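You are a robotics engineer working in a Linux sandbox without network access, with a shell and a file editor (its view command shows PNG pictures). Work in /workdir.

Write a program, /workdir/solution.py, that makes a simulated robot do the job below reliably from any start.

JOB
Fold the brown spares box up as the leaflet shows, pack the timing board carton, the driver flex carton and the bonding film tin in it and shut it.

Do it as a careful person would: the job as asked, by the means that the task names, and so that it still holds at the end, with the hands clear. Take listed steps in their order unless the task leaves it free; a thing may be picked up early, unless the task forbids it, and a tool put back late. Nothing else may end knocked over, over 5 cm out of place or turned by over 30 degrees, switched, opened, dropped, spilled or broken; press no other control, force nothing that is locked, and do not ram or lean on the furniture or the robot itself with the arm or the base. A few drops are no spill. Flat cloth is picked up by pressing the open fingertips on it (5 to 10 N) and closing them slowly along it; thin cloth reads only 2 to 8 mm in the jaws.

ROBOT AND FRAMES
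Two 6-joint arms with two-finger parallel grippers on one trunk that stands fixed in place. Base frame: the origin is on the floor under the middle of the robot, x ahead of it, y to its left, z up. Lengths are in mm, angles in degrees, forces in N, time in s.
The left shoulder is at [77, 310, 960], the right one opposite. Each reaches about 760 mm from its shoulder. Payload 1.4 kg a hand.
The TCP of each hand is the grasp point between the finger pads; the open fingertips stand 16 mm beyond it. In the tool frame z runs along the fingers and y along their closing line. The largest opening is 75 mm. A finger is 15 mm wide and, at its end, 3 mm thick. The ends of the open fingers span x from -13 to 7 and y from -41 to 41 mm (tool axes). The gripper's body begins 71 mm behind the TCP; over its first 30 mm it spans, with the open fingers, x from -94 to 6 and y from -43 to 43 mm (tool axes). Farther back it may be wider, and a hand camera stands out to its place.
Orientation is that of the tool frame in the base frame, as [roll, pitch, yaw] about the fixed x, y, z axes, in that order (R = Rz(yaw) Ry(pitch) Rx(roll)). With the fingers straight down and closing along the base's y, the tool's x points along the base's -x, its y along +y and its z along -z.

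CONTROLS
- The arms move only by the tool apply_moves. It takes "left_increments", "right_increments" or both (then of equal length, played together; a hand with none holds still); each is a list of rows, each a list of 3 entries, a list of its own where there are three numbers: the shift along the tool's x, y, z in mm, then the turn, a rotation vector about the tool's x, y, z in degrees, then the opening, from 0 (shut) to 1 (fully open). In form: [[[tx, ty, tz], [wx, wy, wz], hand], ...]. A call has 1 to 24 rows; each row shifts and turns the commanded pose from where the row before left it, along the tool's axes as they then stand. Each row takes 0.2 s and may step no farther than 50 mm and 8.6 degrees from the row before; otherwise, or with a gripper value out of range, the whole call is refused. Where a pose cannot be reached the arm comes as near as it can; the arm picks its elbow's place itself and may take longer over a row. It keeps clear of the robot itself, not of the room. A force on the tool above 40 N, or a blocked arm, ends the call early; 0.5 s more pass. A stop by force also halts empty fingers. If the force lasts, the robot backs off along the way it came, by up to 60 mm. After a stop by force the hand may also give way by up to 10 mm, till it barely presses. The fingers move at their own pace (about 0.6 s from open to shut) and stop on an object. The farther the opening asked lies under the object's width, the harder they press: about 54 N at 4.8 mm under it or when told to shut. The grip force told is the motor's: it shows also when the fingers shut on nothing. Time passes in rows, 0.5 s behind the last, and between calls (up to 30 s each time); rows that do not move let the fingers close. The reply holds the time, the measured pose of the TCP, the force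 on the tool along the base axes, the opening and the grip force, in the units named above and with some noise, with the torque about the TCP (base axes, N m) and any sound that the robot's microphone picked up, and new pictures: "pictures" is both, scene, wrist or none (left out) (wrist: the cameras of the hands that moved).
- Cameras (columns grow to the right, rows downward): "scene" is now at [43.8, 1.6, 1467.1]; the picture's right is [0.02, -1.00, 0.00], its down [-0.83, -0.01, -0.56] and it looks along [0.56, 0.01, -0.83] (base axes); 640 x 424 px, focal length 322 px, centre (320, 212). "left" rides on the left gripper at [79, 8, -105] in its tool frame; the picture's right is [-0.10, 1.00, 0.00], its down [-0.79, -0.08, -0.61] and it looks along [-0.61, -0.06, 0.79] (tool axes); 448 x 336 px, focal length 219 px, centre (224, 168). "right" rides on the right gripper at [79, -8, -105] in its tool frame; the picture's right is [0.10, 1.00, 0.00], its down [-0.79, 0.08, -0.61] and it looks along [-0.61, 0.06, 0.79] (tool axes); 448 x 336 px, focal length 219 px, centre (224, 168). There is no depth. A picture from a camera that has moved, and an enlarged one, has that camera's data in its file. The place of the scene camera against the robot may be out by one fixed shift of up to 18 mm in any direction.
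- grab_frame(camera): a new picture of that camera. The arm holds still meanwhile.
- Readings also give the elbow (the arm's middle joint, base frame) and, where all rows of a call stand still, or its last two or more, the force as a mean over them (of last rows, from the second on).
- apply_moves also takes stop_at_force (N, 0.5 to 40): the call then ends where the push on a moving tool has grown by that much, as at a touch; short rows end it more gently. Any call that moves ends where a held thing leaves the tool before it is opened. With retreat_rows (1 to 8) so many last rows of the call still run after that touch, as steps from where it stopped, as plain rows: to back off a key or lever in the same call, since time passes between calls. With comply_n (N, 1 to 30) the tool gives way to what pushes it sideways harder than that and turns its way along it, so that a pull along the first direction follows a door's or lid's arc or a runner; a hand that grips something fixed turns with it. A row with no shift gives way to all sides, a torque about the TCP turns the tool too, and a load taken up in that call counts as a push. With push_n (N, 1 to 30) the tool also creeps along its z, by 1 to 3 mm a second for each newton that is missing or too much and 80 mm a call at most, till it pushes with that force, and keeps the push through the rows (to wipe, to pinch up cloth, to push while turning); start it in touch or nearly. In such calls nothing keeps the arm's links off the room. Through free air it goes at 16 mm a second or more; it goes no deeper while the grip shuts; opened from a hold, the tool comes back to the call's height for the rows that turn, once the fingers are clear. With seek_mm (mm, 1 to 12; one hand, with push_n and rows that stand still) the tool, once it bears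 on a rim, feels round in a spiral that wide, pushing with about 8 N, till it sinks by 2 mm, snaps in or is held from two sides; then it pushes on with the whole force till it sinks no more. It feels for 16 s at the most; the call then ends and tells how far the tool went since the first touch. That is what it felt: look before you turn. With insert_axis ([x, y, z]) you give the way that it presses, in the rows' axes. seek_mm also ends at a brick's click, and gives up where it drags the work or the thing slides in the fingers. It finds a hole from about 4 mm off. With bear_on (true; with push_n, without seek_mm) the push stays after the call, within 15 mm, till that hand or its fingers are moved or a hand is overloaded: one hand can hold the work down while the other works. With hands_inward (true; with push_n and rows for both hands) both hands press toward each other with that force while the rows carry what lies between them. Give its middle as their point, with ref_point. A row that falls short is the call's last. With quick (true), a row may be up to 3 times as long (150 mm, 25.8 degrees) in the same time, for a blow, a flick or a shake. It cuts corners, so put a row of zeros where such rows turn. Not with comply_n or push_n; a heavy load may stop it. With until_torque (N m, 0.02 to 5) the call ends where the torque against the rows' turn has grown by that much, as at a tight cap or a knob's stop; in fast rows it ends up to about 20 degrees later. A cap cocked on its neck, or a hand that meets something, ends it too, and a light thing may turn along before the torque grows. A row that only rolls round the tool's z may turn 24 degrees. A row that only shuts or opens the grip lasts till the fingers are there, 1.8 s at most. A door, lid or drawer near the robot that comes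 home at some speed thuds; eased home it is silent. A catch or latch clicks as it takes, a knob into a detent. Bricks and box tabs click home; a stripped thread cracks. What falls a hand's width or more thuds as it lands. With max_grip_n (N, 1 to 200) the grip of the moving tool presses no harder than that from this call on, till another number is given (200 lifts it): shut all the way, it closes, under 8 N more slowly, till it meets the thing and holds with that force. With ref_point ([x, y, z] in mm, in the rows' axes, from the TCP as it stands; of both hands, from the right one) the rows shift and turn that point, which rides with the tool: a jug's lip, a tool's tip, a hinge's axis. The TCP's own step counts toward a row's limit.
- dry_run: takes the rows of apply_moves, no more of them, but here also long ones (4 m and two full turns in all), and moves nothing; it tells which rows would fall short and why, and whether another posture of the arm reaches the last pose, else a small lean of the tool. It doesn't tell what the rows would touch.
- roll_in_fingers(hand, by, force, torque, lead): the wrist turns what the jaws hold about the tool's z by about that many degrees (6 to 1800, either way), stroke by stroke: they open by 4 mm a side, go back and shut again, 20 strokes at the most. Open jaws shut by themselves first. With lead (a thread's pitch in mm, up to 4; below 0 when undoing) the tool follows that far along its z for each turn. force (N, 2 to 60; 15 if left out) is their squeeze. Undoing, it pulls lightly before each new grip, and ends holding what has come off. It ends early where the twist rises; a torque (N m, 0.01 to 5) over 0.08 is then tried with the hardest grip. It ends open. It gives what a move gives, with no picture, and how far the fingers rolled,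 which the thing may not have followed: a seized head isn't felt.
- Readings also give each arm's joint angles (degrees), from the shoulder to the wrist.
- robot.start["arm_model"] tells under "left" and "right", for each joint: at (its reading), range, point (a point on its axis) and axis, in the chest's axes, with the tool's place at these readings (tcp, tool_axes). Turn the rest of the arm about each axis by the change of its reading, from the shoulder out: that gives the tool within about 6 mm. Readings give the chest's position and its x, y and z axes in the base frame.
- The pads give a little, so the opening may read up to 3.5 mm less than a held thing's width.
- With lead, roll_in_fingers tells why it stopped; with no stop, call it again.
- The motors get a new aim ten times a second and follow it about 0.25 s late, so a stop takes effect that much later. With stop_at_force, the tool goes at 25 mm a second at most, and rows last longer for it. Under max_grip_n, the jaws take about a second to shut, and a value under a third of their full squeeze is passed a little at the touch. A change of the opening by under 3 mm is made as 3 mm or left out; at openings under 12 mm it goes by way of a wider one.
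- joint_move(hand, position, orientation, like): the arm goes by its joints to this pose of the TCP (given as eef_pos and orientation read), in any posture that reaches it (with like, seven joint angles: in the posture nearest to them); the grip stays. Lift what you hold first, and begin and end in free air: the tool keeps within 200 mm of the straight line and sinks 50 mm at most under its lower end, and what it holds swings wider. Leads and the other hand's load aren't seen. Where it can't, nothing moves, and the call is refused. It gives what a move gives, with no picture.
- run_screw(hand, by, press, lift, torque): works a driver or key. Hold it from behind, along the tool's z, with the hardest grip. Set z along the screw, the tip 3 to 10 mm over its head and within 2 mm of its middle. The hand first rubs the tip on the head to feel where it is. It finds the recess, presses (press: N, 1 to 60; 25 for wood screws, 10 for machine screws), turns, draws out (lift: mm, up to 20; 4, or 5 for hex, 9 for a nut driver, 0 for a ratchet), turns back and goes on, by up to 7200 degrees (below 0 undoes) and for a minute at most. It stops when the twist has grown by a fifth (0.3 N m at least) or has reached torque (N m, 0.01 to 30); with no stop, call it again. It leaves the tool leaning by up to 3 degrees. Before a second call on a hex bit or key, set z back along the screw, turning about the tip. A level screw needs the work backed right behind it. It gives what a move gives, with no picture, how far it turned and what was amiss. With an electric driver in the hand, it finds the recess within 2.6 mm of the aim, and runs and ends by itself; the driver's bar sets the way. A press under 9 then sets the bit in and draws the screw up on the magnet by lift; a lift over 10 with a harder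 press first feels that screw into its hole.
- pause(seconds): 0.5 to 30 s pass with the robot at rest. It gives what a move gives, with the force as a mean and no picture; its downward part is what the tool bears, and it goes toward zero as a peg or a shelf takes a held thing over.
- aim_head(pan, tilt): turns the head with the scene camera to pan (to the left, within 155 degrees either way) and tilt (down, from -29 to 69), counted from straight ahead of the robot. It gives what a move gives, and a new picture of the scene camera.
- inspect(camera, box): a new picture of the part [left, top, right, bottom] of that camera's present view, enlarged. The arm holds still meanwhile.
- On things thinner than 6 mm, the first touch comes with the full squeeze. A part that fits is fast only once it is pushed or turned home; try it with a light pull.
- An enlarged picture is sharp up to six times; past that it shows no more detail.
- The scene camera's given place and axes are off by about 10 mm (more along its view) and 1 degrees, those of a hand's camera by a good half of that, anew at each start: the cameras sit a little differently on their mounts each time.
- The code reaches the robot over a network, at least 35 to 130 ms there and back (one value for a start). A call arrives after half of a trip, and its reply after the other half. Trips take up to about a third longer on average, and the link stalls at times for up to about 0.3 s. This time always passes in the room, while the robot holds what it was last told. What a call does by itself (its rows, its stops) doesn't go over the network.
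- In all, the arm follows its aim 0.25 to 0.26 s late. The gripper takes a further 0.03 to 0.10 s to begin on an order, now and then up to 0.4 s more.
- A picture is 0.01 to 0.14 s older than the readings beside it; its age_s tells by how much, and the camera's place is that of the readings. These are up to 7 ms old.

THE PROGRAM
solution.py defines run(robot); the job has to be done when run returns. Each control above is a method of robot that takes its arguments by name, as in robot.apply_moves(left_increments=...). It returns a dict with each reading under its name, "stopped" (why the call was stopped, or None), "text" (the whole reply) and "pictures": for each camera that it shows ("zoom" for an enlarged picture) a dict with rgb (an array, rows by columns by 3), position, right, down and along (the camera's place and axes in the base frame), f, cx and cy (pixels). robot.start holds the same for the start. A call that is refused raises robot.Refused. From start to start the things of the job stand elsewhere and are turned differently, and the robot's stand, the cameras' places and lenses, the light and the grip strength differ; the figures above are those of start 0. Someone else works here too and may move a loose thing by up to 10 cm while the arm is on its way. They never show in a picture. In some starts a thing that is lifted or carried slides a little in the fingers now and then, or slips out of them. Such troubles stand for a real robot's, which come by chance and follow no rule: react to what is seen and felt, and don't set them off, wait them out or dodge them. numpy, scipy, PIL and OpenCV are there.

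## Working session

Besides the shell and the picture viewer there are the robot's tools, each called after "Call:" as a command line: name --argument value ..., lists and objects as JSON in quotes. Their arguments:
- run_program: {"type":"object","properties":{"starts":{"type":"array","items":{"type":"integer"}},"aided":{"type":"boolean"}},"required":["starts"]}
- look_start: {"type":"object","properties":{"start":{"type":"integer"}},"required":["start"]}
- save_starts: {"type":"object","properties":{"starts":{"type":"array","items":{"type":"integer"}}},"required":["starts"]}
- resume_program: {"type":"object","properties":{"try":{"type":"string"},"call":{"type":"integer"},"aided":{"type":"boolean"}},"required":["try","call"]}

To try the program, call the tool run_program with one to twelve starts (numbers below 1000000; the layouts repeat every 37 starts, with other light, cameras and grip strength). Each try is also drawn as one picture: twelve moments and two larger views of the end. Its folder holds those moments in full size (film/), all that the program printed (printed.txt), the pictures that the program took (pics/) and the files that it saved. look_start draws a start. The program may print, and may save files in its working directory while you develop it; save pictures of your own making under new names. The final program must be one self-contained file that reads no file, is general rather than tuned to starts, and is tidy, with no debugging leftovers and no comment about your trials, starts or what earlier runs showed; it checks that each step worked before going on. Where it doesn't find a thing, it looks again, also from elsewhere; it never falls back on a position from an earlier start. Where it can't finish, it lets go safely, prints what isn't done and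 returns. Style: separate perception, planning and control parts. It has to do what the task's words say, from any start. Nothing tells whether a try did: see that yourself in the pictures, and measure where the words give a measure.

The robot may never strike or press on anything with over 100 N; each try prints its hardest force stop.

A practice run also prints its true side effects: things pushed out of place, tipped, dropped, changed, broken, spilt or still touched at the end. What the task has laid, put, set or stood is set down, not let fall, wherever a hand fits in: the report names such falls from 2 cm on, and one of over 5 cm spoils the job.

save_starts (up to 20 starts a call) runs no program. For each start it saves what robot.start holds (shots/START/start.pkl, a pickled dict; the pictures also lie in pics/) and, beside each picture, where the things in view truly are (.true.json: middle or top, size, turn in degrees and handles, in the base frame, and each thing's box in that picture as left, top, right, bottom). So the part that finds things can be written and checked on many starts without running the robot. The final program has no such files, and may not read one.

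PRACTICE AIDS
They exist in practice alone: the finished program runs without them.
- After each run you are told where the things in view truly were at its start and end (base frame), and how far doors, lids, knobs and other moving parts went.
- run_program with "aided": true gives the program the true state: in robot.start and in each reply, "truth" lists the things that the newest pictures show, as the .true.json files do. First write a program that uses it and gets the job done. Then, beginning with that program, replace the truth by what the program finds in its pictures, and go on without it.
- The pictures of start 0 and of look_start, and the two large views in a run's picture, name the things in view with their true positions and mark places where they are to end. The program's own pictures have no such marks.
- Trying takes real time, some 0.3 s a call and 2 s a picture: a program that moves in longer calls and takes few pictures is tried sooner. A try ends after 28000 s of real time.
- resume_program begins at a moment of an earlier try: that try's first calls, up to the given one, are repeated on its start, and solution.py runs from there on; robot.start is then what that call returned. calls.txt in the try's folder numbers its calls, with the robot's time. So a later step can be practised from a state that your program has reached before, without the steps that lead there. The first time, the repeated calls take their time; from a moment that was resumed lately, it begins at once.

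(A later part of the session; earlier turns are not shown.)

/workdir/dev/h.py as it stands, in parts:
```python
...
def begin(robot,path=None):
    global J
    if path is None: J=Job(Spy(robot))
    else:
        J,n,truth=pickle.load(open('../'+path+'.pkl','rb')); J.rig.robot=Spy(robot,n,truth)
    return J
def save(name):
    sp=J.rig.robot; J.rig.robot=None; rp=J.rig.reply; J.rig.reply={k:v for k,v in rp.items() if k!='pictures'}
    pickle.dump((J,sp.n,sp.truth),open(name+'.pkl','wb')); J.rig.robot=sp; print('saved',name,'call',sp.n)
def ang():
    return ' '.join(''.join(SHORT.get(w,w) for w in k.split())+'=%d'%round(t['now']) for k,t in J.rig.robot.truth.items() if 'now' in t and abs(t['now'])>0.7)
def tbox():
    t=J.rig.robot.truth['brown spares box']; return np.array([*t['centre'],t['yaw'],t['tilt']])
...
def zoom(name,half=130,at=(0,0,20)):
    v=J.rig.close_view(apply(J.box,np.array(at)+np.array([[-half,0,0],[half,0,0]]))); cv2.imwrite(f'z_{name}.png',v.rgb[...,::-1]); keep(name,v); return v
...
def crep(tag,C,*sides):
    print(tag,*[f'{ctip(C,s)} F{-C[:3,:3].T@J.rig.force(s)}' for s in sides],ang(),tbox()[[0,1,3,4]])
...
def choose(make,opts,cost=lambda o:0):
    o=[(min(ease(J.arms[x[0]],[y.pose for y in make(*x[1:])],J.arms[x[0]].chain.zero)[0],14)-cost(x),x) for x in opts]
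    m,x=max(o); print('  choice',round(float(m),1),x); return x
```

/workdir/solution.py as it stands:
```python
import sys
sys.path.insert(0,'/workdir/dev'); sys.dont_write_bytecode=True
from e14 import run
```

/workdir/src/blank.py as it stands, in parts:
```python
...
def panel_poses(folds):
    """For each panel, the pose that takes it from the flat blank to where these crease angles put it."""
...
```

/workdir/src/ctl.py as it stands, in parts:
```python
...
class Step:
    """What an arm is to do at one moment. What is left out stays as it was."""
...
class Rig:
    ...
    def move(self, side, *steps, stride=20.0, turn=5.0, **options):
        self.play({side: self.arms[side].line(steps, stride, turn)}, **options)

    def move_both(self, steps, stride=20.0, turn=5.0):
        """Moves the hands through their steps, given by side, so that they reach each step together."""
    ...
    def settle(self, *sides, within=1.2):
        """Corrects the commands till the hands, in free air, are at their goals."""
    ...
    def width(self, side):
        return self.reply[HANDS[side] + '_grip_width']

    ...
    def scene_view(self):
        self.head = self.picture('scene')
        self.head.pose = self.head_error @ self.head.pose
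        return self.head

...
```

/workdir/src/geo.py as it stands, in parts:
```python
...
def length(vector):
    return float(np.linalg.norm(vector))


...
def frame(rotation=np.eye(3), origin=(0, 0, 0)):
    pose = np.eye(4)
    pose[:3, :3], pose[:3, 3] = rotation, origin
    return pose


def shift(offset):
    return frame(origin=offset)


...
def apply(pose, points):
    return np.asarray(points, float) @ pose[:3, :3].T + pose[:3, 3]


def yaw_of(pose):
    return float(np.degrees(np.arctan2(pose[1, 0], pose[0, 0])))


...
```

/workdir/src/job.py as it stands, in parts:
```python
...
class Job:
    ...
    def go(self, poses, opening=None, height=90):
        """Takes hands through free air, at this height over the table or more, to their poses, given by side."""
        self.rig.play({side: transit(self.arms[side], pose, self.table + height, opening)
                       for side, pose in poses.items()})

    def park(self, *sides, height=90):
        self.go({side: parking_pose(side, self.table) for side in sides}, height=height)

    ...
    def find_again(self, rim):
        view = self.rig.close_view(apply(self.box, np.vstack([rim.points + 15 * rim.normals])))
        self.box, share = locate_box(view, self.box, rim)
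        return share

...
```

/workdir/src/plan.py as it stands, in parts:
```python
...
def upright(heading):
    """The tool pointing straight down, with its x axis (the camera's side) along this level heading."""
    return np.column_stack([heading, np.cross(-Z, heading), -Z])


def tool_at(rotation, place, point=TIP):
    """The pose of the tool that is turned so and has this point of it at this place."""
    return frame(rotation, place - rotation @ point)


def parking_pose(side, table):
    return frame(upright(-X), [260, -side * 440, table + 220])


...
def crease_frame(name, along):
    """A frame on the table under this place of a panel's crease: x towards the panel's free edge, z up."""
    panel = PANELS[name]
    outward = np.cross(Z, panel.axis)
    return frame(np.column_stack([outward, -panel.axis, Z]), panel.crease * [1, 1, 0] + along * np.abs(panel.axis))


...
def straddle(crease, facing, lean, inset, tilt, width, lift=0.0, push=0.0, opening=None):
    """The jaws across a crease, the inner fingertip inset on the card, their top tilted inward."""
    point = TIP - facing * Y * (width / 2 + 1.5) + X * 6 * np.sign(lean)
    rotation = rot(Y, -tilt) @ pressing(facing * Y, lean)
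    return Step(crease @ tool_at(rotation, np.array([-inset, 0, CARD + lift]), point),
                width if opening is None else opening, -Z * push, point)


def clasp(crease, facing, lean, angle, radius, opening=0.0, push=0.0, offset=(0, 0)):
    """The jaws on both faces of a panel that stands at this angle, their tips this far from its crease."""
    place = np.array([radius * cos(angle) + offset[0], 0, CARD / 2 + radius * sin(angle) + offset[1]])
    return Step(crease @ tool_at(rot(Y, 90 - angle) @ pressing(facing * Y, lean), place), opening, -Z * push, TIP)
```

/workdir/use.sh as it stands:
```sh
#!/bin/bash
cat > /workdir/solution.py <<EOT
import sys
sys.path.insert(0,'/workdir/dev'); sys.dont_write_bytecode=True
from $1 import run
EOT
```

```bash
cd /workdir; cat > dev/ops.py <<'EOF'
from h import *
SIDES=(LEFT,RIGHT)
def look(j,rim=SPINE_RIM):
    j.park(*[s for s in SIDES if length(j.arms[s].aim[:3,3]-parking_pose(s,j.table)[:3,3])>5] or [LEFT]); j.rig.scene_view(); sh=j.find_again(rim,); print('look %.2f'%sh,j.box[:2,3],round(yaw_of(j.box),1),ang(),tbox()[[0,1,3,4]])
def lift(j,name,along,L,d=24):
    g=j.rig; C=j.box@crease_frame(name,along)
    s,f,lean=choose(lambda f,l:[straddle(C,f,l,d,t,w) for t,w in ((-3,75),(26,62))],[(s,f,l) for s in SIDES for f in (1,-1) for l in (0,15,-15)],lambda x:abs(x[2])/2)
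    S=lambda *a,**k: straddle(C,f,lean,d,*a,**k)
    j.go({s:S(-2,75,lift=20).pose},75,height=65); g.move(s,S(-2,75,lift=6)); g.settle(s,within=2)
    g.move(s,S(-2,75,lift=-3),S(-2,75,push=16),stride=4)
    w=d+L-3
    g.move(s,S(-2,w,push=16,opening=w-14),max_grip_n=6); w=g.width(s)
    g.move(s,S(-2,w,push=21,opening=w-18),max_grip_n=13)
    g.move(s,S(26,w-6,push=21,opening=w-18),turn=6); print('lift',name,w,g.width(s),ang())
    g.move(s,S(24,75,push=12),S(15,75,lift=0),S(10,75,lift=35),turn=6)
    return s
def bend(j,name,along,L,top,to=None,e=20,t0=40,hold=4):
    g=j.rig; C=j.box@crease_frame(name,along); r=L-e
    s,f,lean=choose(lambda f,l:[clasp(C,f,l,t,r) for t in (t0,60,90,115,top)],[(s,f,l) for s in SIDES for f in (1,-1) for l in (0,15,30)],lambda x:abs(x[2])/10)
    K=lambda *a,**k: clasp(C,f,lean,*a,**k)
    j.go({s:K(t0,r,26,offset=(26,15)).pose},26,height=65); g.move(s,K(t0,r,26,offset=(24,-1)),K(t0,r,26,offset=(3,-1)),stride=6); crep('under',C,s)
    g.move(s,K(t0,r,0),max_grip_n=30); w=g.width(s)
    def arc(a,b,push): return [K(u,r,0,push) for u in np.linspace(a,b,int(abs(a-b)/7)+2)[1:]]
    g.move(s,*arc(t0,top,4),turn=7); g.robot.pause(seconds=hold); crep(f'top {w} {g.width(s)}',C,s)
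    back=0.53*top
    g.move(s,*arc(top,back,1),turn=7)
    if to is not None:
        j.box=to; C=j.box@crease_frame(name,along); g.move(s,K(back,r,0,1),stride=12)
    g.move(s,K(back,r,16),K(back,r,16),K(back,r+45,16),stride=12)
def holder(j,s,spot,away,lean=20):
    place=apply(j.box,[*spot,CARD]); a=j.box[:3,:3]@np.r_[away,0]/length(away)
    def make(hd,l): return [Step(tool_at(rot(np.cross(Z,a),l)@upright(rot(Z,hd)@a),place))]
    _,hd,l=choose(make,[(s,hd,lean) for hd in (90,-90,45,-45,0)],lambda x:abs(abs(x[1])-90)/15)
    return make(hd,l)[0].pose
def press(j,s,pose,F):
    j.rig.move(s,Step(shift(Z*5)@pose,0,point=TIP),Step(shift(Z*-3)@pose),Step(pose,push=-Z*F),stride=6)
def unpress(j,s,pose,up=50):
    j.rig.move(s,Step(shift(Z*-2)@pose,push=np.zeros(3)),Step(shift(Z*up)@pose))
def ear(j,name,side,ts=73,top=160,e=17,r=36):
    g=j.rig; end=-1 if name=='front ear' else 1
    def E(f,phi,opening=0,out=0):
        flat=tool_at(np.column_stack([f*Y,np.cross(-side*X,f*Y),-side*X]),np.array([side*(129.7-e+out),end*(65.8+r),CARD/2]))
        return Step(j.box@panel_poses({('side',side):ts,(name,side):phi})[name,side]@flat,opening,point=TIP)
    s,f,p0=choose(lambda f,p0:[E(f,p) for p in np.linspace(p0,top,6)],[(s,f,p0) for s in SIDES for f in (1,-1) for p0 in (0,15,30)],lambda x:x[2]/5+3*(x[0]!=side))
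    H=holder(j,-s,(-s*45,-end*35),(-s,-end*.5))
    j.go({s:E(f,p0,out=35).pose,-s:shift(Z*55)@H},None,height=85); g.move_both({s:[E(f,p0,50,out=35)],-s:[Step(opening=0)]})
    press(j,-s,H,12)
    g.move(s,E(f,p0,50),stride=10); g.move(s,E(f,p0,0),max_grip_n=25); w=g.width(s)
    g.move(s,*[E(f,p) for p in np.linspace(p0,top,22)[1:]],turn=7.5); g.robot.pause(seconds=2); print(name,side,w,g.width(s),ang(),tbox())
    g.move(s,*[E(f,p) for p in np.linspace(top,85,11)[1:]],turn=7.5)
    g.move(s,E(f,85,14),E(f,85,14),E(f,85,14,out=40),stride=12); unpress(j,-s,H); print(ang(),tbox())
EOF
cat > dev/e15.py <<'EOF'
from ops import *
def run(robot):
    j=begin(robot,'021_start12/std'); g=j.rig
    look(j)
    for side in SIDES:
        lift(j,('side',side),0,45.2); look(j)
        bend(j,('side',side),0,45.2,142,frame(rot(Z,-90),[380 if side==LEFT else 410,0,j.table])); look(j)
    zoom('sides'); save('sides')
    for side in SIDES:
        for name in ('front ear','back ear'):
            ear(j,name,side); look(j)
    zoom('ears'); save('ears')
EOF
./use.sh e15
```

```text
(no output)
```

Call:
resume_program --try "021_start12" --call 62 --aided true

```text
start 12: the program crashed; ended at 130 s after 21 calls; force stops 0; side effects: none; picture: runs/034_start12/film.png
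truly, at the start (base frame, mm): brown spares box middle [407.0, 56.0, 741.0], turned -94.0 degrees; timing board carton middle [461.0, 271.0, 749.0], turned -92.0 degrees; brown spares box inside top [408.0, 56.0, 743.0], turned -94.0 degrees; driver flex carton middle [341.0, -255.0, 749.0], turned -70.0 degrees; bonding film tin middle [511.0, -257.0, 749.0], turned -98.0 degrees; brown spares box front wall middle [315.0, 63.0, 741.0], turned to -0.0 degrees (shut 90.0, open 0.0); brown spares box wall top middle [289.0, 65.0, 741.0], turned to -0.0 degrees (shut 90.0, open 0.0); brown spares box inner wall middle [264.0, 66.0, 741.0], turned to 0.0 degrees (shut 90.0, open 0.0); brown spares box left front ear middle [321.0, 172.0, 741.0], turned to -0.0 degrees (shut 90.0, open 0.0); brown spares box left side middle [415.0, 165.0, 741.0], turned to 0.0 degrees (shut 90.0, open 0.0); brown spares box right front ear middle [304.0, -46.0, 741.0], turned to -0.0 degrees (shut 90.0, open 0.0); brown spares box right side middle [398.0, -53.0, 741.0], turned to 0.0 degrees (shut 90.0, open 0.0); brown spares box back wall middle [498.0, 49.0, 741.0], turned to -0.0 degrees (shut 90.0, open 0.0); brown spares box left back ear middle [506.0, 158.0, 741.0], turned to 0.0 degrees (shut 90.0, open 0.0); brown spares box right back ear middle [489.0, -60.0, 741.0], turned to 0.0 degrees (shut 90.0, open 0.0); brown spares box lid middle [584.0, 43.0, 741.0], turned to 0.0 degrees (shut 90.0, open 0.0)
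truly, at the end (base frame, mm): brown spares box middle [394.0, -8.0, 742.0], turned -89.0 degrees; timing board carton middle [461.0, 271.0, 749.0], turned -92.0 degrees; brown spares box inside top [396.0, -8.0, 743.0], turned -89.0 degrees; driver flex carton middle [341.0, -255.0, 749.0], turned -70.0 degrees; bonding film tin middle [511.0, -257.0, 749.0], turned -98.0 degrees; brown spares box left side middle [393.0, 101.0, 746.0], turned to 11.7 degrees (shut 90.0, open 0.0); brown spares box left front ear middle [298.0, 100.0, 746.0], turned to 0.0 degrees (shut 90.0, open 0.0); brown spares box left back ear middle [484.0, 102.0, 746.0], turned to 0.3 degrees (shut 90.0, open 0.0); brown spares box front wall middle [302.0, -9.0, 742.0], turned to 0.2 degrees (shut 90.0, open 0.0); brown spares box wall top middle [276.0, -9.0, 742.0], turned to -0.0 degrees (shut 90.0, open 0.0); brown spares box back wall middle [486.0, -6.0, 742.0], turned to -0.0 degrees (shut 90.0, open 0.0); brown spares box inner wall middle [251.0, -9.0, 742.0], turned to -0.0 degrees (shut 90.0, open 0.0); brown spares box left lid wing middle [574.0, 93.0, 742.0], turned to 0.1 degrees (shut 90.0, open 0.0); brown spares box lid middle [572.0, -5.0, 741.0], turned to 0.0 degrees (shut 90.0, open 0.0); brown spares box right side middle [395.0, -117.0, 742.0], turned to 0.4 degrees (shut 90.0, open 0.0); brown spares box right front ear middle [301.0, -118.0, 742.0], turned to 0.2 degrees (shut 90.0, open 0.0)
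truly, parts that move: brown spares box front wall turns from 90 (shut) to 0 (open) degrees: -0 at the start, -0 to 0.2 on the way, 0.2 at the end; brown spares box wall top turns from 90 (shut) to 0 (open) degrees: -0 at the start, -0 to -0 on the way, -0 at the end; brown spares box inner wall turns from 90 (shut) to 0 (open) degrees: 0 at the start, 0 to 0 on the way, -0 at the end; brown spares box left front ear turns from 90 (shut) to 0 (open) degrees: -0 at the start, -0 to -0 on the way, 0 at the end; brown spares box left side turns from 90 (shut) to 0 (open) degrees: 0 at the start, 0 to 11.7 on the way, 11.7 at the end; brown spares box right front ear turns from 90 (shut) to 0 (open) degrees: -0 at the start, -0 to 0.2 on the way, 0.2 at the end; brown spares box right side turns from 90 (shut) to 0 (open) degrees: 0 at the start, 0 to 0.4 on the way, 0.4 at the end; brown spares box back wall turns from 90 (shut) to 0 (open) degrees: -0 at the start, -0 to 0.1 on the way, -0 at the end
look 0.89 [408.7  24.7] -92.9  [394.  22. -92.   0.]
  choice 14.0 (-1, 1, 0)
lift ('side', -1) 66.9 48.9 Lside=11
look 0.92 [409.3  26.8] -93.0 Lside=11 [395.  24. -92.   0.]
  choice 11.0 (-1, 1, 30)
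under [23.2  3.3 13.5] F[-0.   0.4 -0.6] Lside=11 [395.  16. -91.   0.]
  !! 83 stopped in row 8 (left hand): the held thing left the tool; the commanded pose is now the measured one []
Traceback (most recent call last):
  File "/workdir/dev/e15.py", line 7, in run
    bend(j,('side',side),0,45.2,142,frame(rot(Z,-90),[380 if side==LEFT else 410,0,j.table])); look(j)
    ~~~~^^^^^^^^^^^^^^^^^^^^^^^^^^^^^^^^^^^^^^^^^^^^^^^^^^^^^^^^^^^^^^^^^^^^^^^^^^^^^^^^^^^^^
  File "/workdir/dev/ops.py", line 24, in bend
    g.move(s,*arc(t0,top,4),turn=7); g.robot.pause(seconds=hold); crep(f'top {w} {g.width(s)}',C,s)
    ~~~~~~^^^^^^^^^^^^^^^^^^^^^^^^^
  File "/workdir/src/ctl.py", line 278, in move
    self.play({side: self.arms[side].line(steps, stride, turn)}, **options)
    ~~~~~~~~~^^^^^^^^^^^^^^^^^^^^^^^^^^^^^^^^^^^^^^^^^^^^^^^^^^^^^^^^^^^^^^
  File "/workdir/src/ctl.py", line 275, in play
    raise Trouble('a move was stopped: ' + (reply['stopped'] or 'out of reach'))
geo.Trouble: a move was stopped: stopped in row 8 (left hand): the held thing left the tool; the commanded pose is now the measured one
```

```bash
cd /workdir && ls && ls src dev && wc -l src/*.py dev/*.py && cat use.sh && cat src/geo.py src/blank.py
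```

```text
dev
mont.py
old
pics
runs
shots
solution.py
src
start0
tmp
use.sh
dev:
e10.py
e11.py
e12.py
e13.py
e14.py
e15.py
e9.py
h.py
ops.py
t10.py
t11.py
t7.py
t8.py
t9.py

src:
blank.py
ctl.py
geo.py
job.py
plan.py
see.py
  105 src/blank.py
  332 src/ctl.py
   92 src/geo.py
   77 src/job.py
  152 src/plan.py
  121 src/see.py
    6 dev/e10.py
   18 dev/e11.py
   34 dev/e12.py
   25 dev/e13.py
   39 dev/e14.py
   12 dev/e15.py
    9 dev/e9.py
   56 dev/h.py
   51 dev/ops.py
   14 dev/t10.py
   17 dev/t11.py
    9 dev/t7.py
    9 dev/t8.py
   20 dev/t9.py
 1198 total
#!/bin/bash
cat > /workdir/solution.py <<EOT
import sys
sys.path.insert(0,'/workdir/dev'); sys.dont_write_bytecode=True
from $1 import run
EOT
import cv2
import numpy as np
from scipy import ndimage
from scipy.optimize import least_squares
from scipy.spatial.transform import Rotation

# =============================================================================
# Geometry. Poses are 4 x 4 matrices; lengths in mm, angles in degrees.
# =============================================================================

X, Y, Z = np.eye(3)


class Trouble(Exception):
    """A step of the job cannot be finished."""


def sin(degrees):
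    return np.sin(np.radians(degrees))


def cos(degrees):
    return np.cos(np.radians(degrees))


def length(vector):
    return float(np.linalg.norm(vector))


def wrap(degrees, period=360.0):
    """The same angle between minus and plus half a period."""
    return (degrees + period / 2) % period - period / 2


def rot(axis, degrees):
    x, y, z = np.asarray(axis) / length(axis)
    cross = np.array([[0, -z, y], [z, 0, -x], [-y, x, 0]])
    return np.eye(3) + sin(degrees) * cross + (1 - cos(degrees)) * cross @ cross


def rotvec(rotation):
    return Rotation.from_matrix(rotation).as_rotvec(degrees=True)


def frame(rotation=np.eye(3), origin=(0, 0, 0)):
    pose = np.eye(4)
    pose[:3, :3], pose[:3, 3] = rotation, origin
    return pose


def shift(offset):
    return frame(origin=offset)


def turn_about(point, axis, degrees):
    rotation = rot(axis, degrees)
    return frame(rotation, point - rotation @ point)


def nudge(twist):
    """The pose for a shift followed by a rotation vector."""
    return frame(Rotation.from_rotvec(twist[3:], degrees=True).as_matrix(), twist[:3])


def twist_of(pose):
    return np.r_[pose[:3, 3], rotvec(pose[:3, :3])]


def inverse(pose):
    return frame(pose[:3, :3].T, -pose[:3, :3].T @ pose[:3, 3])


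def apply(pose, points):
    return np.asarray(points, float) @ pose[:3, :3].T + pose[:3, 3]


def yaw_of(pose):
    return float(np.degrees(np.arctan2(pose[1, 0], pose[0, 0])))


def between(first, last, part):
    return first @ nudge(twist_of(inverse(first) @ last) * part)


def steps_between(first, last, stride, turn):
    """How many steps of at most this stride and turn lead from one pose to another."""
    twist = twist_of(inverse(first) @ last)
    return int(np.ceil(max(length(twist[:3]) / stride, length(twist[3:]) / turn, 1)))


def orthonormal(*columns):
    return Rotation.from_matrix(np.column_stack(columns)).as_matrix()
from geo import *

# =============================================================================
# The box. Its frame lies on the table under the middle of its base: x to the
# right, y towards the lid, z up. A crease reads 0 when flat and 90 when folded.
# =============================================================================

CARD = 2.7
LEFT, RIGHT = -1, 1
BLANK_MIDDLE = np.array([0, 56.0, 0])


def mirrored(outline):
    return [(-x, y) for x, y in outline[::-1]]


def symmetric(half):
    return half + mirrored(half)


class Panel:
    """A flat part of the blank and the crease that joins it to its parent."""

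    def __init__(self, parent, crease, axis, outline):
        self.parent = parent
        self.crease = np.array([*crease, CARD / 2])
        self.axis = np.array(axis, float)
        self.outline = np.array(outline, float)


def die_cut():
    """The panels by name, parents first, with their outlines counter-clockwise."""
    panels = {
        'base': Panel(None, (0, 0), X, symmetric([(86.5, -69), (86.5, 69)])),
        'front': Panel('base', (0, -69), -X, symmetric([(88, -114.2), (88, -74), (86.8, -69)])),
        'top': Panel('front', (0, -114.2), -X, symmetric([(83.5, -120.9), (83.9, -114.2)])),
        'inner': Panel('top', (0, -120.9), -X, symmetric(
            [(29.9, -162.7), (31.8, -165.7), (63.3, -165.7), (65.1, -162.7), (81, -162.7), (83.5, -120.9)])),
        'back': Panel('base', (0, 69), X, symmetric([(86.5, 69), (86.5, 113.8)])),
        'lid': Panel('back', (0, 113.8), X, symmetric([(82.9, 113.8), (82.9, 241.8)])),
        'flap': Panel('lid', (0, 241.8), X, symmetric([(77.1, 241.8), (65.7, 278.8)])),
    }
    for side, place in ((RIGHT, list), (LEFT, mirrored)):
        panels['side', side] = Panel('base', (86.5 * side, 0), -side * Y, place(
            [(86.5, -65.8), (131.7, -65.8), (131.7, 65.8), (86.5, 65.8)]))
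        panels['front ear', side] = Panel(('side', side), (0, -65.8), -X, place(
            [(89.9, -65.8), (89.9, -123.6), (119.8, -123.6), (129.7, -103.4), (129.7, -65.8)]))
        panels['back ear', side] = Panel(('side', side), (0, 65.8), X, place(
            [(89.9, 65.8), (129.7, 65.8), (129.7, 98.5), (120.1, 117.8), (89.9, 117.8)]))
        panels['wing', side] = Panel('lid', (82 * side, 0), -side * Y, place(
            [(82, 120.4), (89.3, 121.8), (97.9, 128.3), (107.8, 140.5), (119.3, 160.8), (119.3, 220.8), (82, 236)]))
    return panels


PANELS = die_cut()
SLOTS = [np.array(place([(29.4, -64), (29.4, -59.8), (66.1, -59.8), (66.1, -64)])) for place in (list, mirrored)]


def panel_poses(folds):
    """For each panel, the pose that takes it from the flat blank to where these crease angles put it."""
    poses = {'base': np.eye(4)}
    for name, panel in PANELS.items():
        if panel.parent:
            poses[name] = poses[panel.parent] @ turn_about(panel.crease, panel.axis, folds.get(name, 0.0))
    return poses


def within(outline, point):
    return cv2.pointPolygonTest(np.float32(outline), (float(point[0]), float(point[1])), True) > -0.01


def on_card(point):
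    return any(within(panel.outline, point) for panel in PANELS.values()) and not any(
        within(slot, point) for slot in SLOTS)


class Rim:
    """Points along edges of the box, in its frame, with the way that leads off the card at each."""

    def __init__(self, points, tangents, normals, narrow):
        self.points, self.tangents, self.normals = np.array(points), np.array(tangents), np.array(normals)
        self.narrow = np.array(narrow)      # more card follows close behind these


def flat_rim(names):
    """The cut edges of these panels as they lie flat."""
    outlines = [PANELS[name].outline for name in names] + (SLOTS if 'base' in names else [])
    samples = []
    for outline in outlines:
        for first, last in zip(outline, np.roll(outline, -1, 0)):
            span = length(last - first)
            along = np.r_[last - first, 0] / span
            normal = np.cross(along, Z)
            count = int(span / 5) if span > 8 else 0
            for k in range(count):
                point = np.r_[first, CARD] + along * (2.5 + (span - 5) * (k + 0.5) / count)
                if not on_card(point + 1.2 * normal):
                    samples.append((point, along, normal, on_card(point + 6 * normal)))
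    return Rim(*zip(*samples))


LID_PANELS = ['back', 'lid', 'flap', ('wing', LEFT), ('wing', RIGHT)]
BLANK_RIM = flat_rim(PANELS)
SPINE_RIM = flat_rim(['base', 'front', 'top', 'inner'] + LID_PANELS)
LID_RIM = flat_rim(LID_PANELS)
```

```bash
cd /workdir && cat src/see.py src/ctl.py
```

```text
from blank import *

# =============================================================================
# Perception
# =============================================================================


class View:
    """A picture with its camera."""

    def __init__(self, picture):
        self.rgb = np.asarray(picture['rgb'])
        self.focal = picture['f']
        self.centre = np.array([picture['cx'], picture['cy']]) - 0.5
        self.pose = frame(orthonormal(picture['right'], picture['down'], picture['along']), picture['position'])
        colours = self.rgb.astype(np.float32)
        self.brown = cv2.GaussianBlur(colours[..., 0] - colours[..., 2], (0, 0), 0.7)
        dark = ndimage.binary_opening(self.rgb.max(2) < 70, iterations=3)
        self.robot = ndimage.binary_dilation(dark, iterations=4).astype(np.float32)

    def project(self, points, camera=None):
        seen = apply(inverse(self.pose if camera is None else camera), points)
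        return self.centre + self.focal * seen[..., :2] / np.maximum(seen[..., 2:], 1)

    def plan(self, image, xs, ys, height):
        """The image as seen from straight above, on a level plane."""
        x, y = np.meshgrid(xs, ys, indexing='ij')
        pixels = self.project(np.stack([x, y, np.full_like(x, height)], -1)).astype(np.float32)
        return cv2.remap(image, pixels[..., 0], pixels[..., 1], cv2.INTER_LINEAR)


def sample(image, pixels, outside=np.nan):
    return ndimage.map_coordinates(image, [pixels[..., 1], pixels[..., 0]], order=1, cval=outside)


def card_mask(view):
    """Where the picture has the colour of the card."""
    red, green, blue = cv2.GaussianBlur(view.rgb.astype(np.float32), (0, 0), 0.8).transpose(2, 0, 1) + 1
    warm = np.log(red / blue)
    lit = green > 45
    warm -= np.median(warm[lit])
    return (lit & (warm > 0.3) & (green > blue) & (red > green)).astype(np.float32)


def search_blank(view, height):
    """The pose of the flat blank whose outline best matches the card colour, and how much of it is seen."""
    cell, reach = 5.0, 320.0
    xs, ys = np.arange(-200, 1100, cell), np.arange(-900, 900, cell)
    card = view.plan(card_mask(view), xs, ys, height)
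    size = int(2 * reach / cell) + 1
    best = (-np.inf, None, 0.0)
    for yaw in range(0, 360, 3):
        shape = np.zeros((size, size), np.uint8)
        for panel in PANELS.values():
            corners = (panel.outline @ rot(Z, yaw)[:2, :2].T + reach) / cell
            cv2.fillPoly(shape, [np.int32(corners[:, ::-1] * 16)], 1, shift=4)
        cover = cv2.matchTemplate(card, np.float32(shape), cv2.TM_CCORR)
        row, column = np.unravel_index(cover.argmax(), cover.shape)
        if cover.max() > best[0]:
            pose = frame(rot(Z, yaw), [xs[row] + reach, ys[column] + reach, height])
            best = (cover.max(), pose, cover.max() / shape.sum())
    return best[1:]


def rim_hits(view, rim, camera, reach):
    """Where the card ends in the picture near each rim point: pixels, normals there, and which were found."""
    pixels = view.project(rim.points, camera)
    tangents = view.project(rim.points + rim.tangents, camera) - pixels
    normals = np.c_[tangents[:, 1], -tangents[:, 0]] / (np.linalg.norm(tangents, axis=1)[:, None] + 1e-9)
    normals *= np.sign((normals * (view.project(rim.points + rim.normals, camera) - pixels)).sum(1))[:, None]
    offsets = np.arange(-reach - 1, reach + 1.01, 0.5)
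    profiles = sample(view.brown, pixels[:, None] + offsets[None, :, None] * normals[:, None])
    drops = np.nan_to_num(profiles[:, :-4] - profiles[:, 4:])
    peak = np.clip(drops.argmax(1), 1, drops.shape[1] - 2)
    before, at, after = (drops[np.arange(len(peak)), peak + k] for k in (-1, 0, 1))
    fine = np.clip(0.5 * (before - after) / np.minimum(before - 2 * at + after, -1e-6), -1, 1)
    hits = pixels + (offsets[peak + 2] + 0.5 * fine)[:, None] * normals
    found = np.isfinite(profiles).all(1) & (at > 8) & (at >= before) & (at >= after)
    found &= sample(view.robot, hits, 1) < 0.1
    return hits, normals, found & ~(rim.narrow & (reach > 3))


def fit_rim(view, rim, camera, move, damping, reaches):
    """Moves the camera, given in the box frame, till the rim lies on the card's edges in the picture.

    Returns the camera's pose, the covariance of the move's numbers, and how many points fit.
    """
    for reach in reaches:
        hits, normals, found = rim_hits(view, rim, camera, reach)
        if found.sum() < 15:
            return camera, None, 0

        def misses(change):
            return ((view.project(rim.points[found], move(camera, change)) - hits[found]) * normals[found]).sum(1)

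        change = np.zeros(len(damping))
        for turn in range(8):
            miss = misses(change)
            slopes = np.array([(misses(change + step) - miss) / 1e-3 for step in np.eye(len(change)) * 1e-3]).T
            weights = 1 / (1 + (miss / max(0.3, 0.5 * reach * 0.7 ** turn)) ** 2) ** 2
            information = slopes.T @ (slopes * weights[:, None]) + np.diag(damping) * (0.001 if reach < 7 else 0.03)
            change -= np.linalg.solve(information, slopes.T @ (weights * miss))
        fitting = int((np.abs(misses(change)) < 1).sum())
        camera = move(camera, change)
    return camera, np.linalg.inv(information), fitting


def locate_camera(view, box, reaches=(30, 20, 12, 8, 5, 3, 2, 2)):
    """The true pose of the camera from the flat blank in its picture, its covariance, and how many points fit."""
    camera, covariance, fitting = fit_rim(view, BLANK_RIM, inverse(box) @ view.pose,
                                          lambda pose, twist: pose @ nudge(twist), [1, 1, 1, 9, 9, 9], reaches)
    return box @ camera, covariance, fitting


def locate_box(view, box, rim, reaches=(20, 12, 8, 5, 3, 2, 2)):
    """The pose of the box on the table, near a guess, and the share of the rim that fits."""
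    def slide(pose, change):
        return frame(rot(Z, change[2]), [*change[:2], 0]) @ pose

    camera, _, fitting = fit_rim(view, rim, inverse(box) @ view.pose, slide, [1, 1, 4], reaches)
    return view.pose @ inverse(camera), fitting / len(rim.points)
from see import *

# =============================================================================
# Control
# =============================================================================

HANDS = {LEFT: 'left', RIGHT: 'right'}
JOINTS = [0, 1, 3, 4, 5, 6]                                 # the readings that belong to driven joints
LAG = np.array([0.22, 0.95, 0.45, 0.5, 0.57, 0.42])          # how far friction holds each joint back
STIFFNESS = np.radians([80, 80, 80, 10, 10, 10]) * 1000     # of the motors, N mm per degree
FLEX = np.array([0.06, 0.05, 0.1, 0.4, 0.4, 0.4]) / 1000    # beyond the motors, degrees per N mm
PLAY = np.array([0.15, 0.0, 0.0, 0.05, 0.05, 0.05])         # of the gears, to either side
TIP = np.array([0.5, 0.0, 16.0])                            # between the ends of the fingers, in the tool frame
FULL_OPENING = 75.0
TRUNK_CORNER = np.array([168.0, 845.0])                     # x and z of the upper front edge of the robot's stand
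HAND_BALLS = [([79, 0, -105], 38), ([-44, 0, -120], 62)]    # round the camera and the gripper's body


def joint_angles(reply, hand):
    return np.array(reply[hand + '_joint angles'])[JOINTS]


def told_pose(reply, hand):
    rotation = Rotation.from_euler('xyz', reply[hand + '_orientation'], degrees=True).as_matrix()
    return frame(rotation, reply[hand + '_eef_pos'])


class Chain:
    """The kinematics of an arm as its controller has them."""

    def __init__(self, start, hand):
        model = start['arm_model'][hand]
        chest = Z * round(start['chest position'][2])
        self.zero = np.array(model['at'])[JOINTS]
        self.low, self.high = np.array(model['range'])[JOINTS].T
        self.points = np.array(model['point'])[JOINTS] + chest
        self.axes = np.array(model['axis'])[JOINTS]
        self.tool = frame(orthonormal(*model['tool_axes']), model['tcp'] + chest)

    def links(self, angles):
        """The tool's pose, and a point and the axis of each joint."""
        pose, points, axes = np.eye(4), [], []
        for point, axis, angle in zip(self.points, self.axes, angles - self.zero):
            points.append(apply(pose, point))
            axes.append(pose[:3, :3] @ axis)
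            pose = pose @ turn_about(point, axis, angle)
        return pose @ self.tool, np.array(points), np.array(axes)

    def pose(self, angles):
        return self.links(angles)[0]

    def solve(self, target, angles):
        """The joint angles near the given ones that reach the target, or None."""
        scale = np.array([1, 1, 1, 3, 3, 3.0])
        for _ in range(60):
            pose, points, axes = self.links(angles)
            error = np.r_[target[:3, 3] - pose[:3, 3], rotvec(target[:3, :3] @ pose[:3, :3].T)] * scale
            if np.abs(error).max() < 0.02:
                return angles
            slopes = np.vstack([np.radians(np.cross(axes, pose[:3, 3] - points).T), axes.T]) * scale[:, None]
            change = np.linalg.solve(slopes.T @ slopes + 0.01 * np.eye(6), slopes.T @ error)
            angles = np.clip(angles + change * min(1, 20 / np.abs(change).max()), self.low, self.high)
        return None

    def clear_of_trunk(self, angles):
        pose = self.pose(angles)
        return all(length(np.maximum(apply(pose, centre)[::2] - TRUNK_CORNER, 0)) > radius
                   for centre, radius in HAND_BALLS)

    def torques(self, angles, point, force):
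        """The joint torques with which this point of the tool pushes with this force."""
        pose, points, axes = self.links(angles)
        return np.cross(axes, apply(pose, point) - points) @ force

    def weight_torques(self, angles):
        """The joint torques that carry the arm's own weight."""
        pose, points, axes = self.links(angles)
        middles = (points[1:4] + points[2:5]) / 2
        centres = [*middles, apply(pose, [-44, 0, -150]), apply(pose, [-35, 0, -90])]
        torques = np.zeros(6)
        for link, (centre, weight) in enumerate(zip(centres, (13.7, 9.8, 4.4, 3.9, 6.9)), 2):
            torques[:link] += weight * np.cross(axes[:link], centre - points[:link])[:, 2]
        return torques


class Step:
    """What an arm is to do at one moment. What is left out stays as it was."""

    def __init__(self, pose=None, opening=None, push=None, point=None, angles=None):
        self.pose = pose            # of the tool
        self.opening = opening      # of the fingers
        self.push = push            # the force with which the tool is to push
        self.point = point          # the point of the tool that pushes
        self.angles = angles        # of the joints, worked out from the pose

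    def towards(self, other, part, angles):
        """The step that lies this part of the way to another one."""
        def blend(mine, its):
            return mine if its is None else mine + (np.asarray(its, float) - mine) * part
        return Step(None, blend(self.opening, other.opening), blend(self.push, other.push),
                    blend(self.point, other.point), angles)


class Arm:
    """One soft arm: where it truly is, and the command that brings it to a pose with a push."""

    def __init__(self, start, hand):
        self.hand = hand
        self.chain = Chain(start, hand)
        self.camera = inverse(told_pose(start, hand)) @ View(start['pictures'][hand]).pose
        self.offsets = np.zeros(6)          # true joint angles less their readings
        self.mount = np.eye(4)              # true place of the arm's foot against its told one
        self.lens = np.eye(4)               # true place of the hand camera against its told one
        self.read(start)
        self.goal = Step(opening=start[hand + '_grip_width'], point=TIP)
        self.forget_command()

    def read(self, reply):
        """Takes the joint angles from the told pose, which is given more finely than they are."""
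        coarse = joint_angles(reply, self.hand)
        fine = self.chain.solve(told_pose(reply, self.hand), coarse)
        self.reading = coarse if fine is None or np.abs(fine - coarse).max() > 0.3 else fine

    def forget_command(self):
        """Takes the present readings as the command, as the robot does after a stop."""
        self.command = self.reading.copy()
        self.lead = np.zeros(6)             # against the friction
        self.trim = np.zeros(6)             # against the error that was left
        self.goal.push = np.zeros(3)
        self.goal.angles = self.angles

    def slack(self, angles, strain):
        """How far the links lie beyond the readings when the command leads these by the strain."""
        friction = np.clip(strain, -LAG, LAG)
        torques = self.chain.weight_torques(angles) + STIFFNESS * (strain - friction)
        return self.offsets - FLEX * torques - PLAY * friction / LAG

    @property
    def angles(self):
        return self.reading + self.slack(self.reading, self.command - self.reading)

    @property
    def pose(self):
        return self.pose_at(self.angles)

    @property
    def aim(self):
        return self.pose_at(self.goal.angles)

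    @property
    def miss(self):
        """How far the pushing point is from its goal."""
        return apply(self.pose, self.goal.point) - apply(self.aim, self.goal.point)

    def pose_at(self, angles):
        return self.mount @ self.chain.pose(angles)

    def solve(self, pose, near=None):
        angles = self.chain.solve(inverse(self.mount) @ pose, self.goal.angles if near is None else near)
        return angles if angles is not None and self.chain.clear_of_trunk(angles) else None

    def line(self, steps, stride=20.0, turn=5.0, rise=4.0, last=None, least=1):
        """A path along straight lines through the steps, by at most this stride, turn and rise of force a row."""
        path = [last or self.goal]
        for step in steps:
            first = path[-1]
            start = self.pose_at(first.angles)
            end = start if step.pose is None else step.pose
            count = max(least, steps_between(start, end, stride, turn))
            if step.push is not None:
                count = max(count, int(np.ceil(length(step.push - first.push) / rise)))
            for k in range(1, count + 1):
                angles = self.solve(between(start, end, k / count), path[-1].angles)
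                if angles is None:
                    raise Trouble(f'the {self.hand} hand cannot reach {end[:3, 3].round()}')
                path.append(first.towards(step, k / count, angles))
        return path[1:]

    def command_for(self, step):
        """The command for the next step: it leads by the friction and by the push."""
        change = step.angles - self.goal.angles
        self.lead = np.clip(self.lead + 6 * change, -LAG, LAG)
        self.trim *= 0.97 ** np.abs(change).max()
        self.goal = step
        strain = self.lead + self.trim + self.chain.torques(step.angles, step.point, step.push) / STIFFNESS
        command = step.angles - self.slack(step.angles, strain) + strain
        return np.clip(command, self.chain.low + 0.1, self.chain.high - 0.1)

    def correct(self):
        """Changes lead and trim so that the joints make up what they still lack."""
        lack = self.goal.angles - self.angles
        pose, points, axes = self.chain.links(self.angles)
        levers = np.linalg.norm(np.cross(axes, apply(pose, self.goal.point) - points), axis=1)
        lacking = np.abs(np.radians(lack)) * levers > 0.5
        sliding = np.sign(lack) * self.lead > 0.5 * LAG
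        self.trim += np.where(lacking & sliding, 0.8 * lack, 0)
        self.trim[lacking & ~sliding] = 0
        self.lead = np.where(lacking & ~sliding, np.sign(lack) * LAG * 0.7, self.lead)

    def rows_needed(self, command):
        return steps_between(self.chain.pose(self.command), self.chain.pose(command), 44, 7.6)

    def rows(self, command, count):
        """That many rows of apply_moves, which lead to the command."""
        poses = [self.chain.pose(self.command + (command - self.command) * k / count) for k in range(count + 1)]
        self.command = command
        twists = [twist_of(inverse(first) @ last) for first, last in zip(poses, poses[1:])]
        opening = float(np.clip(self.goal.opening / FULL_OPENING, 0, 1))
        return [[twist[:3].tolist(), twist[3:].tolist(), opening] for twist in twists]

    def calibrate(self, sightings):
        """Fits the arm's errors to sightings (reading, command, true pose of the camera, its covariance)."""
        spread = np.r_[[3.0] * 6, 6, 6, 6, 0.7, 0.7, 0.7, 15, 15, 15, 1, 1, 2]
        self.offsets = np.zeros(6)
        angles = [reading + self.slack(reading, command - reading) for reading, command, *_ in sightings]
        noise = np.diag([0.3, 0.3, 0.3, 0.1, 0.1, 0.1]) ** 2
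        whiteners = [np.linalg.inv(np.linalg.cholesky(covariance + noise)) for *_, covariance in sightings]

        def mount(errors):
            return shift(self.chain.points[0]) @ nudge(errors[12:]) @ shift(-self.chain.points[0])

        def misses(errors):
            foot, lens = mount(errors), self.camera @ nudge(errors[6:12])
            twists = [whitener @ twist_of(inverse(seen) @ foot @ self.chain.pose(q + errors[:6]) @ lens)
                      for q, whitener, (_, _, seen, _) in zip(angles, whiteners, sightings)]
            return np.r_[np.ravel(twists), errors / spread]

        errors = least_squares(misses, np.zeros(18), x_scale=spread, max_nfev=6).x
        fit = least_squares(misses, errors, x_scale=spread, loss='soft_l1', f_scale=2, max_nfev=10)
        self.offsets, self.lens, self.mount = fit.x[:6], nudge(fit.x[6:12]), mount(fit.x)
        self.goal.angles = self.angles
        return float(np.median(np.abs(fit.fun[:-18])))


class Rig:
    """Both arms and the cameras."""

    def __init__(self, robot):
        self.robot = robot
        self.reply = robot.start
        self.arms = {side: Arm(robot.start, hand) for side, hand in HANDS.items()}
        self.head = None                    # the latest wide view of the scene camera
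        self.head_error = np.eye(4)         # true pose of that camera against its told one

    def note(self, reply):
        self.reply = reply
        for arm in self.arms.values():
            arm.read(reply)
        return reply

    def synchronise(self, side):
        """Makes the robot's command and the one kept here the same, by a move to a stated pose."""
        arm = self.arms[side]
        pose = arm.chain.pose(arm.command)
        orientation = Rotation.from_matrix(pose[:3, :3]).as_euler('xyz', degrees=True)
        self.note(self.robot.joint_move(hand=arm.hand, position=pose[:3, 3].tolist(), orientation=orientation.tolist(),
                                        like=np.insert(arm.command, 2, 0).tolist()))

    def play(self, paths, **options):
        """Runs the arms together along their paths, given by side."""
        rows = {self.arms[side]: [] for side in paths}
        for k in range(max(map(len, paths.values()))):
            commands = {arm: arm.command_for(path[min(k, len(path) - 1)]) for arm, path in zip(rows, paths.values())}
            count = max(arm.rows_needed(command) for arm, command in commands.items())
            for arm, command in commands.items():
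                rows[arm] += arm.rows(command, count)
        for first in range(0, max(map(len, rows.values())), 24):
            increments = {arm.hand + '_increments': each[first:first + 24] for arm, each in rows.items()}
            reply = self.note(self.robot.apply_moves(**increments, **options))
            if reply['stopped'] or 'out of reach' in reply['text']:
                for side in paths:
                    self.arms[side].forget_command()
                    if not reply['stopped']:
                        self.synchronise(side)
                raise Trouble('a move was stopped: ' + (reply['stopped'] or 'out of reach'))

    def move(self, side, *steps, stride=20.0, turn=5.0, **options):
        self.play({side: self.arms[side].line(steps, stride, turn)}, **options)

    def move_both(self, steps, stride=20.0, turn=5.0):
        """Moves the hands through their steps, given by side, so that they reach each step together."""
        paths = {side: [] for side in steps}
        for together in zip(*steps.values()):
            legs = [self.arms[side].line([step], stride, turn, last=(paths[side] or [None])[-1])
                    for side, step in zip(steps, together)]
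            count = max(map(len, legs))
            for side, step in zip(steps, together):
                paths[side] += self.arms[side].line([step], last=(paths[side] or [None])[-1], least=count)
        self.play(paths)

    def settle(self, *sides, within=1.2):
        """Corrects the commands till the hands, in free air, are at their goals."""
        for _ in range(4):
            astray = [side for side in sides if length(self.arms[side].miss) > within]
            if not astray:
                return
            for side in astray:
                self.arms[side].correct()
            self.play({side: [self.arms[side].goal] for side in astray})

    def width(self, side):
        return self.reply[HANDS[side] + '_grip_width']

    def force(self, side):
        return np.array(self.reply[HANDS[side] + '_contact_force'])

    def picture(self, camera):
        return View(self.robot.grab_frame(camera=camera)['pictures'][camera])

    def hand_view(self, side):
        """A picture of this hand's camera, with the camera's true pose."""
        arm = self.arms[side]
        view = self.picture(arm.hand)
        view.pose = arm.pose @ arm.camera @ arm.lens
        return view

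    def scene_view(self):
        self.head = self.picture('scene')
        self.head.pose = self.head_error @ self.head.pose
        return self.head

    def close_view(self, points):
        """An enlarged picture of the scene camera that shows these points."""
        pixels = self.head.project(points)
        size = np.array(self.head.rgb.shape[1::-1], float)
        middle = (pixels.min(0) + pixels.max(0)) / 2
        half = size / 2 * min(1.0, (np.ptp(pixels, axis=0) / size).max() * 1.15)
        middle = np.clip(middle, half, size - half)
        box = [int(round(edge)) for edge in (*(middle - half), *(middle + half))]
        view = View(self.robot.inspect(camera='scene', box=box)['pictures']['zoom'])
        view.pose = self.head.pose
        return view
```

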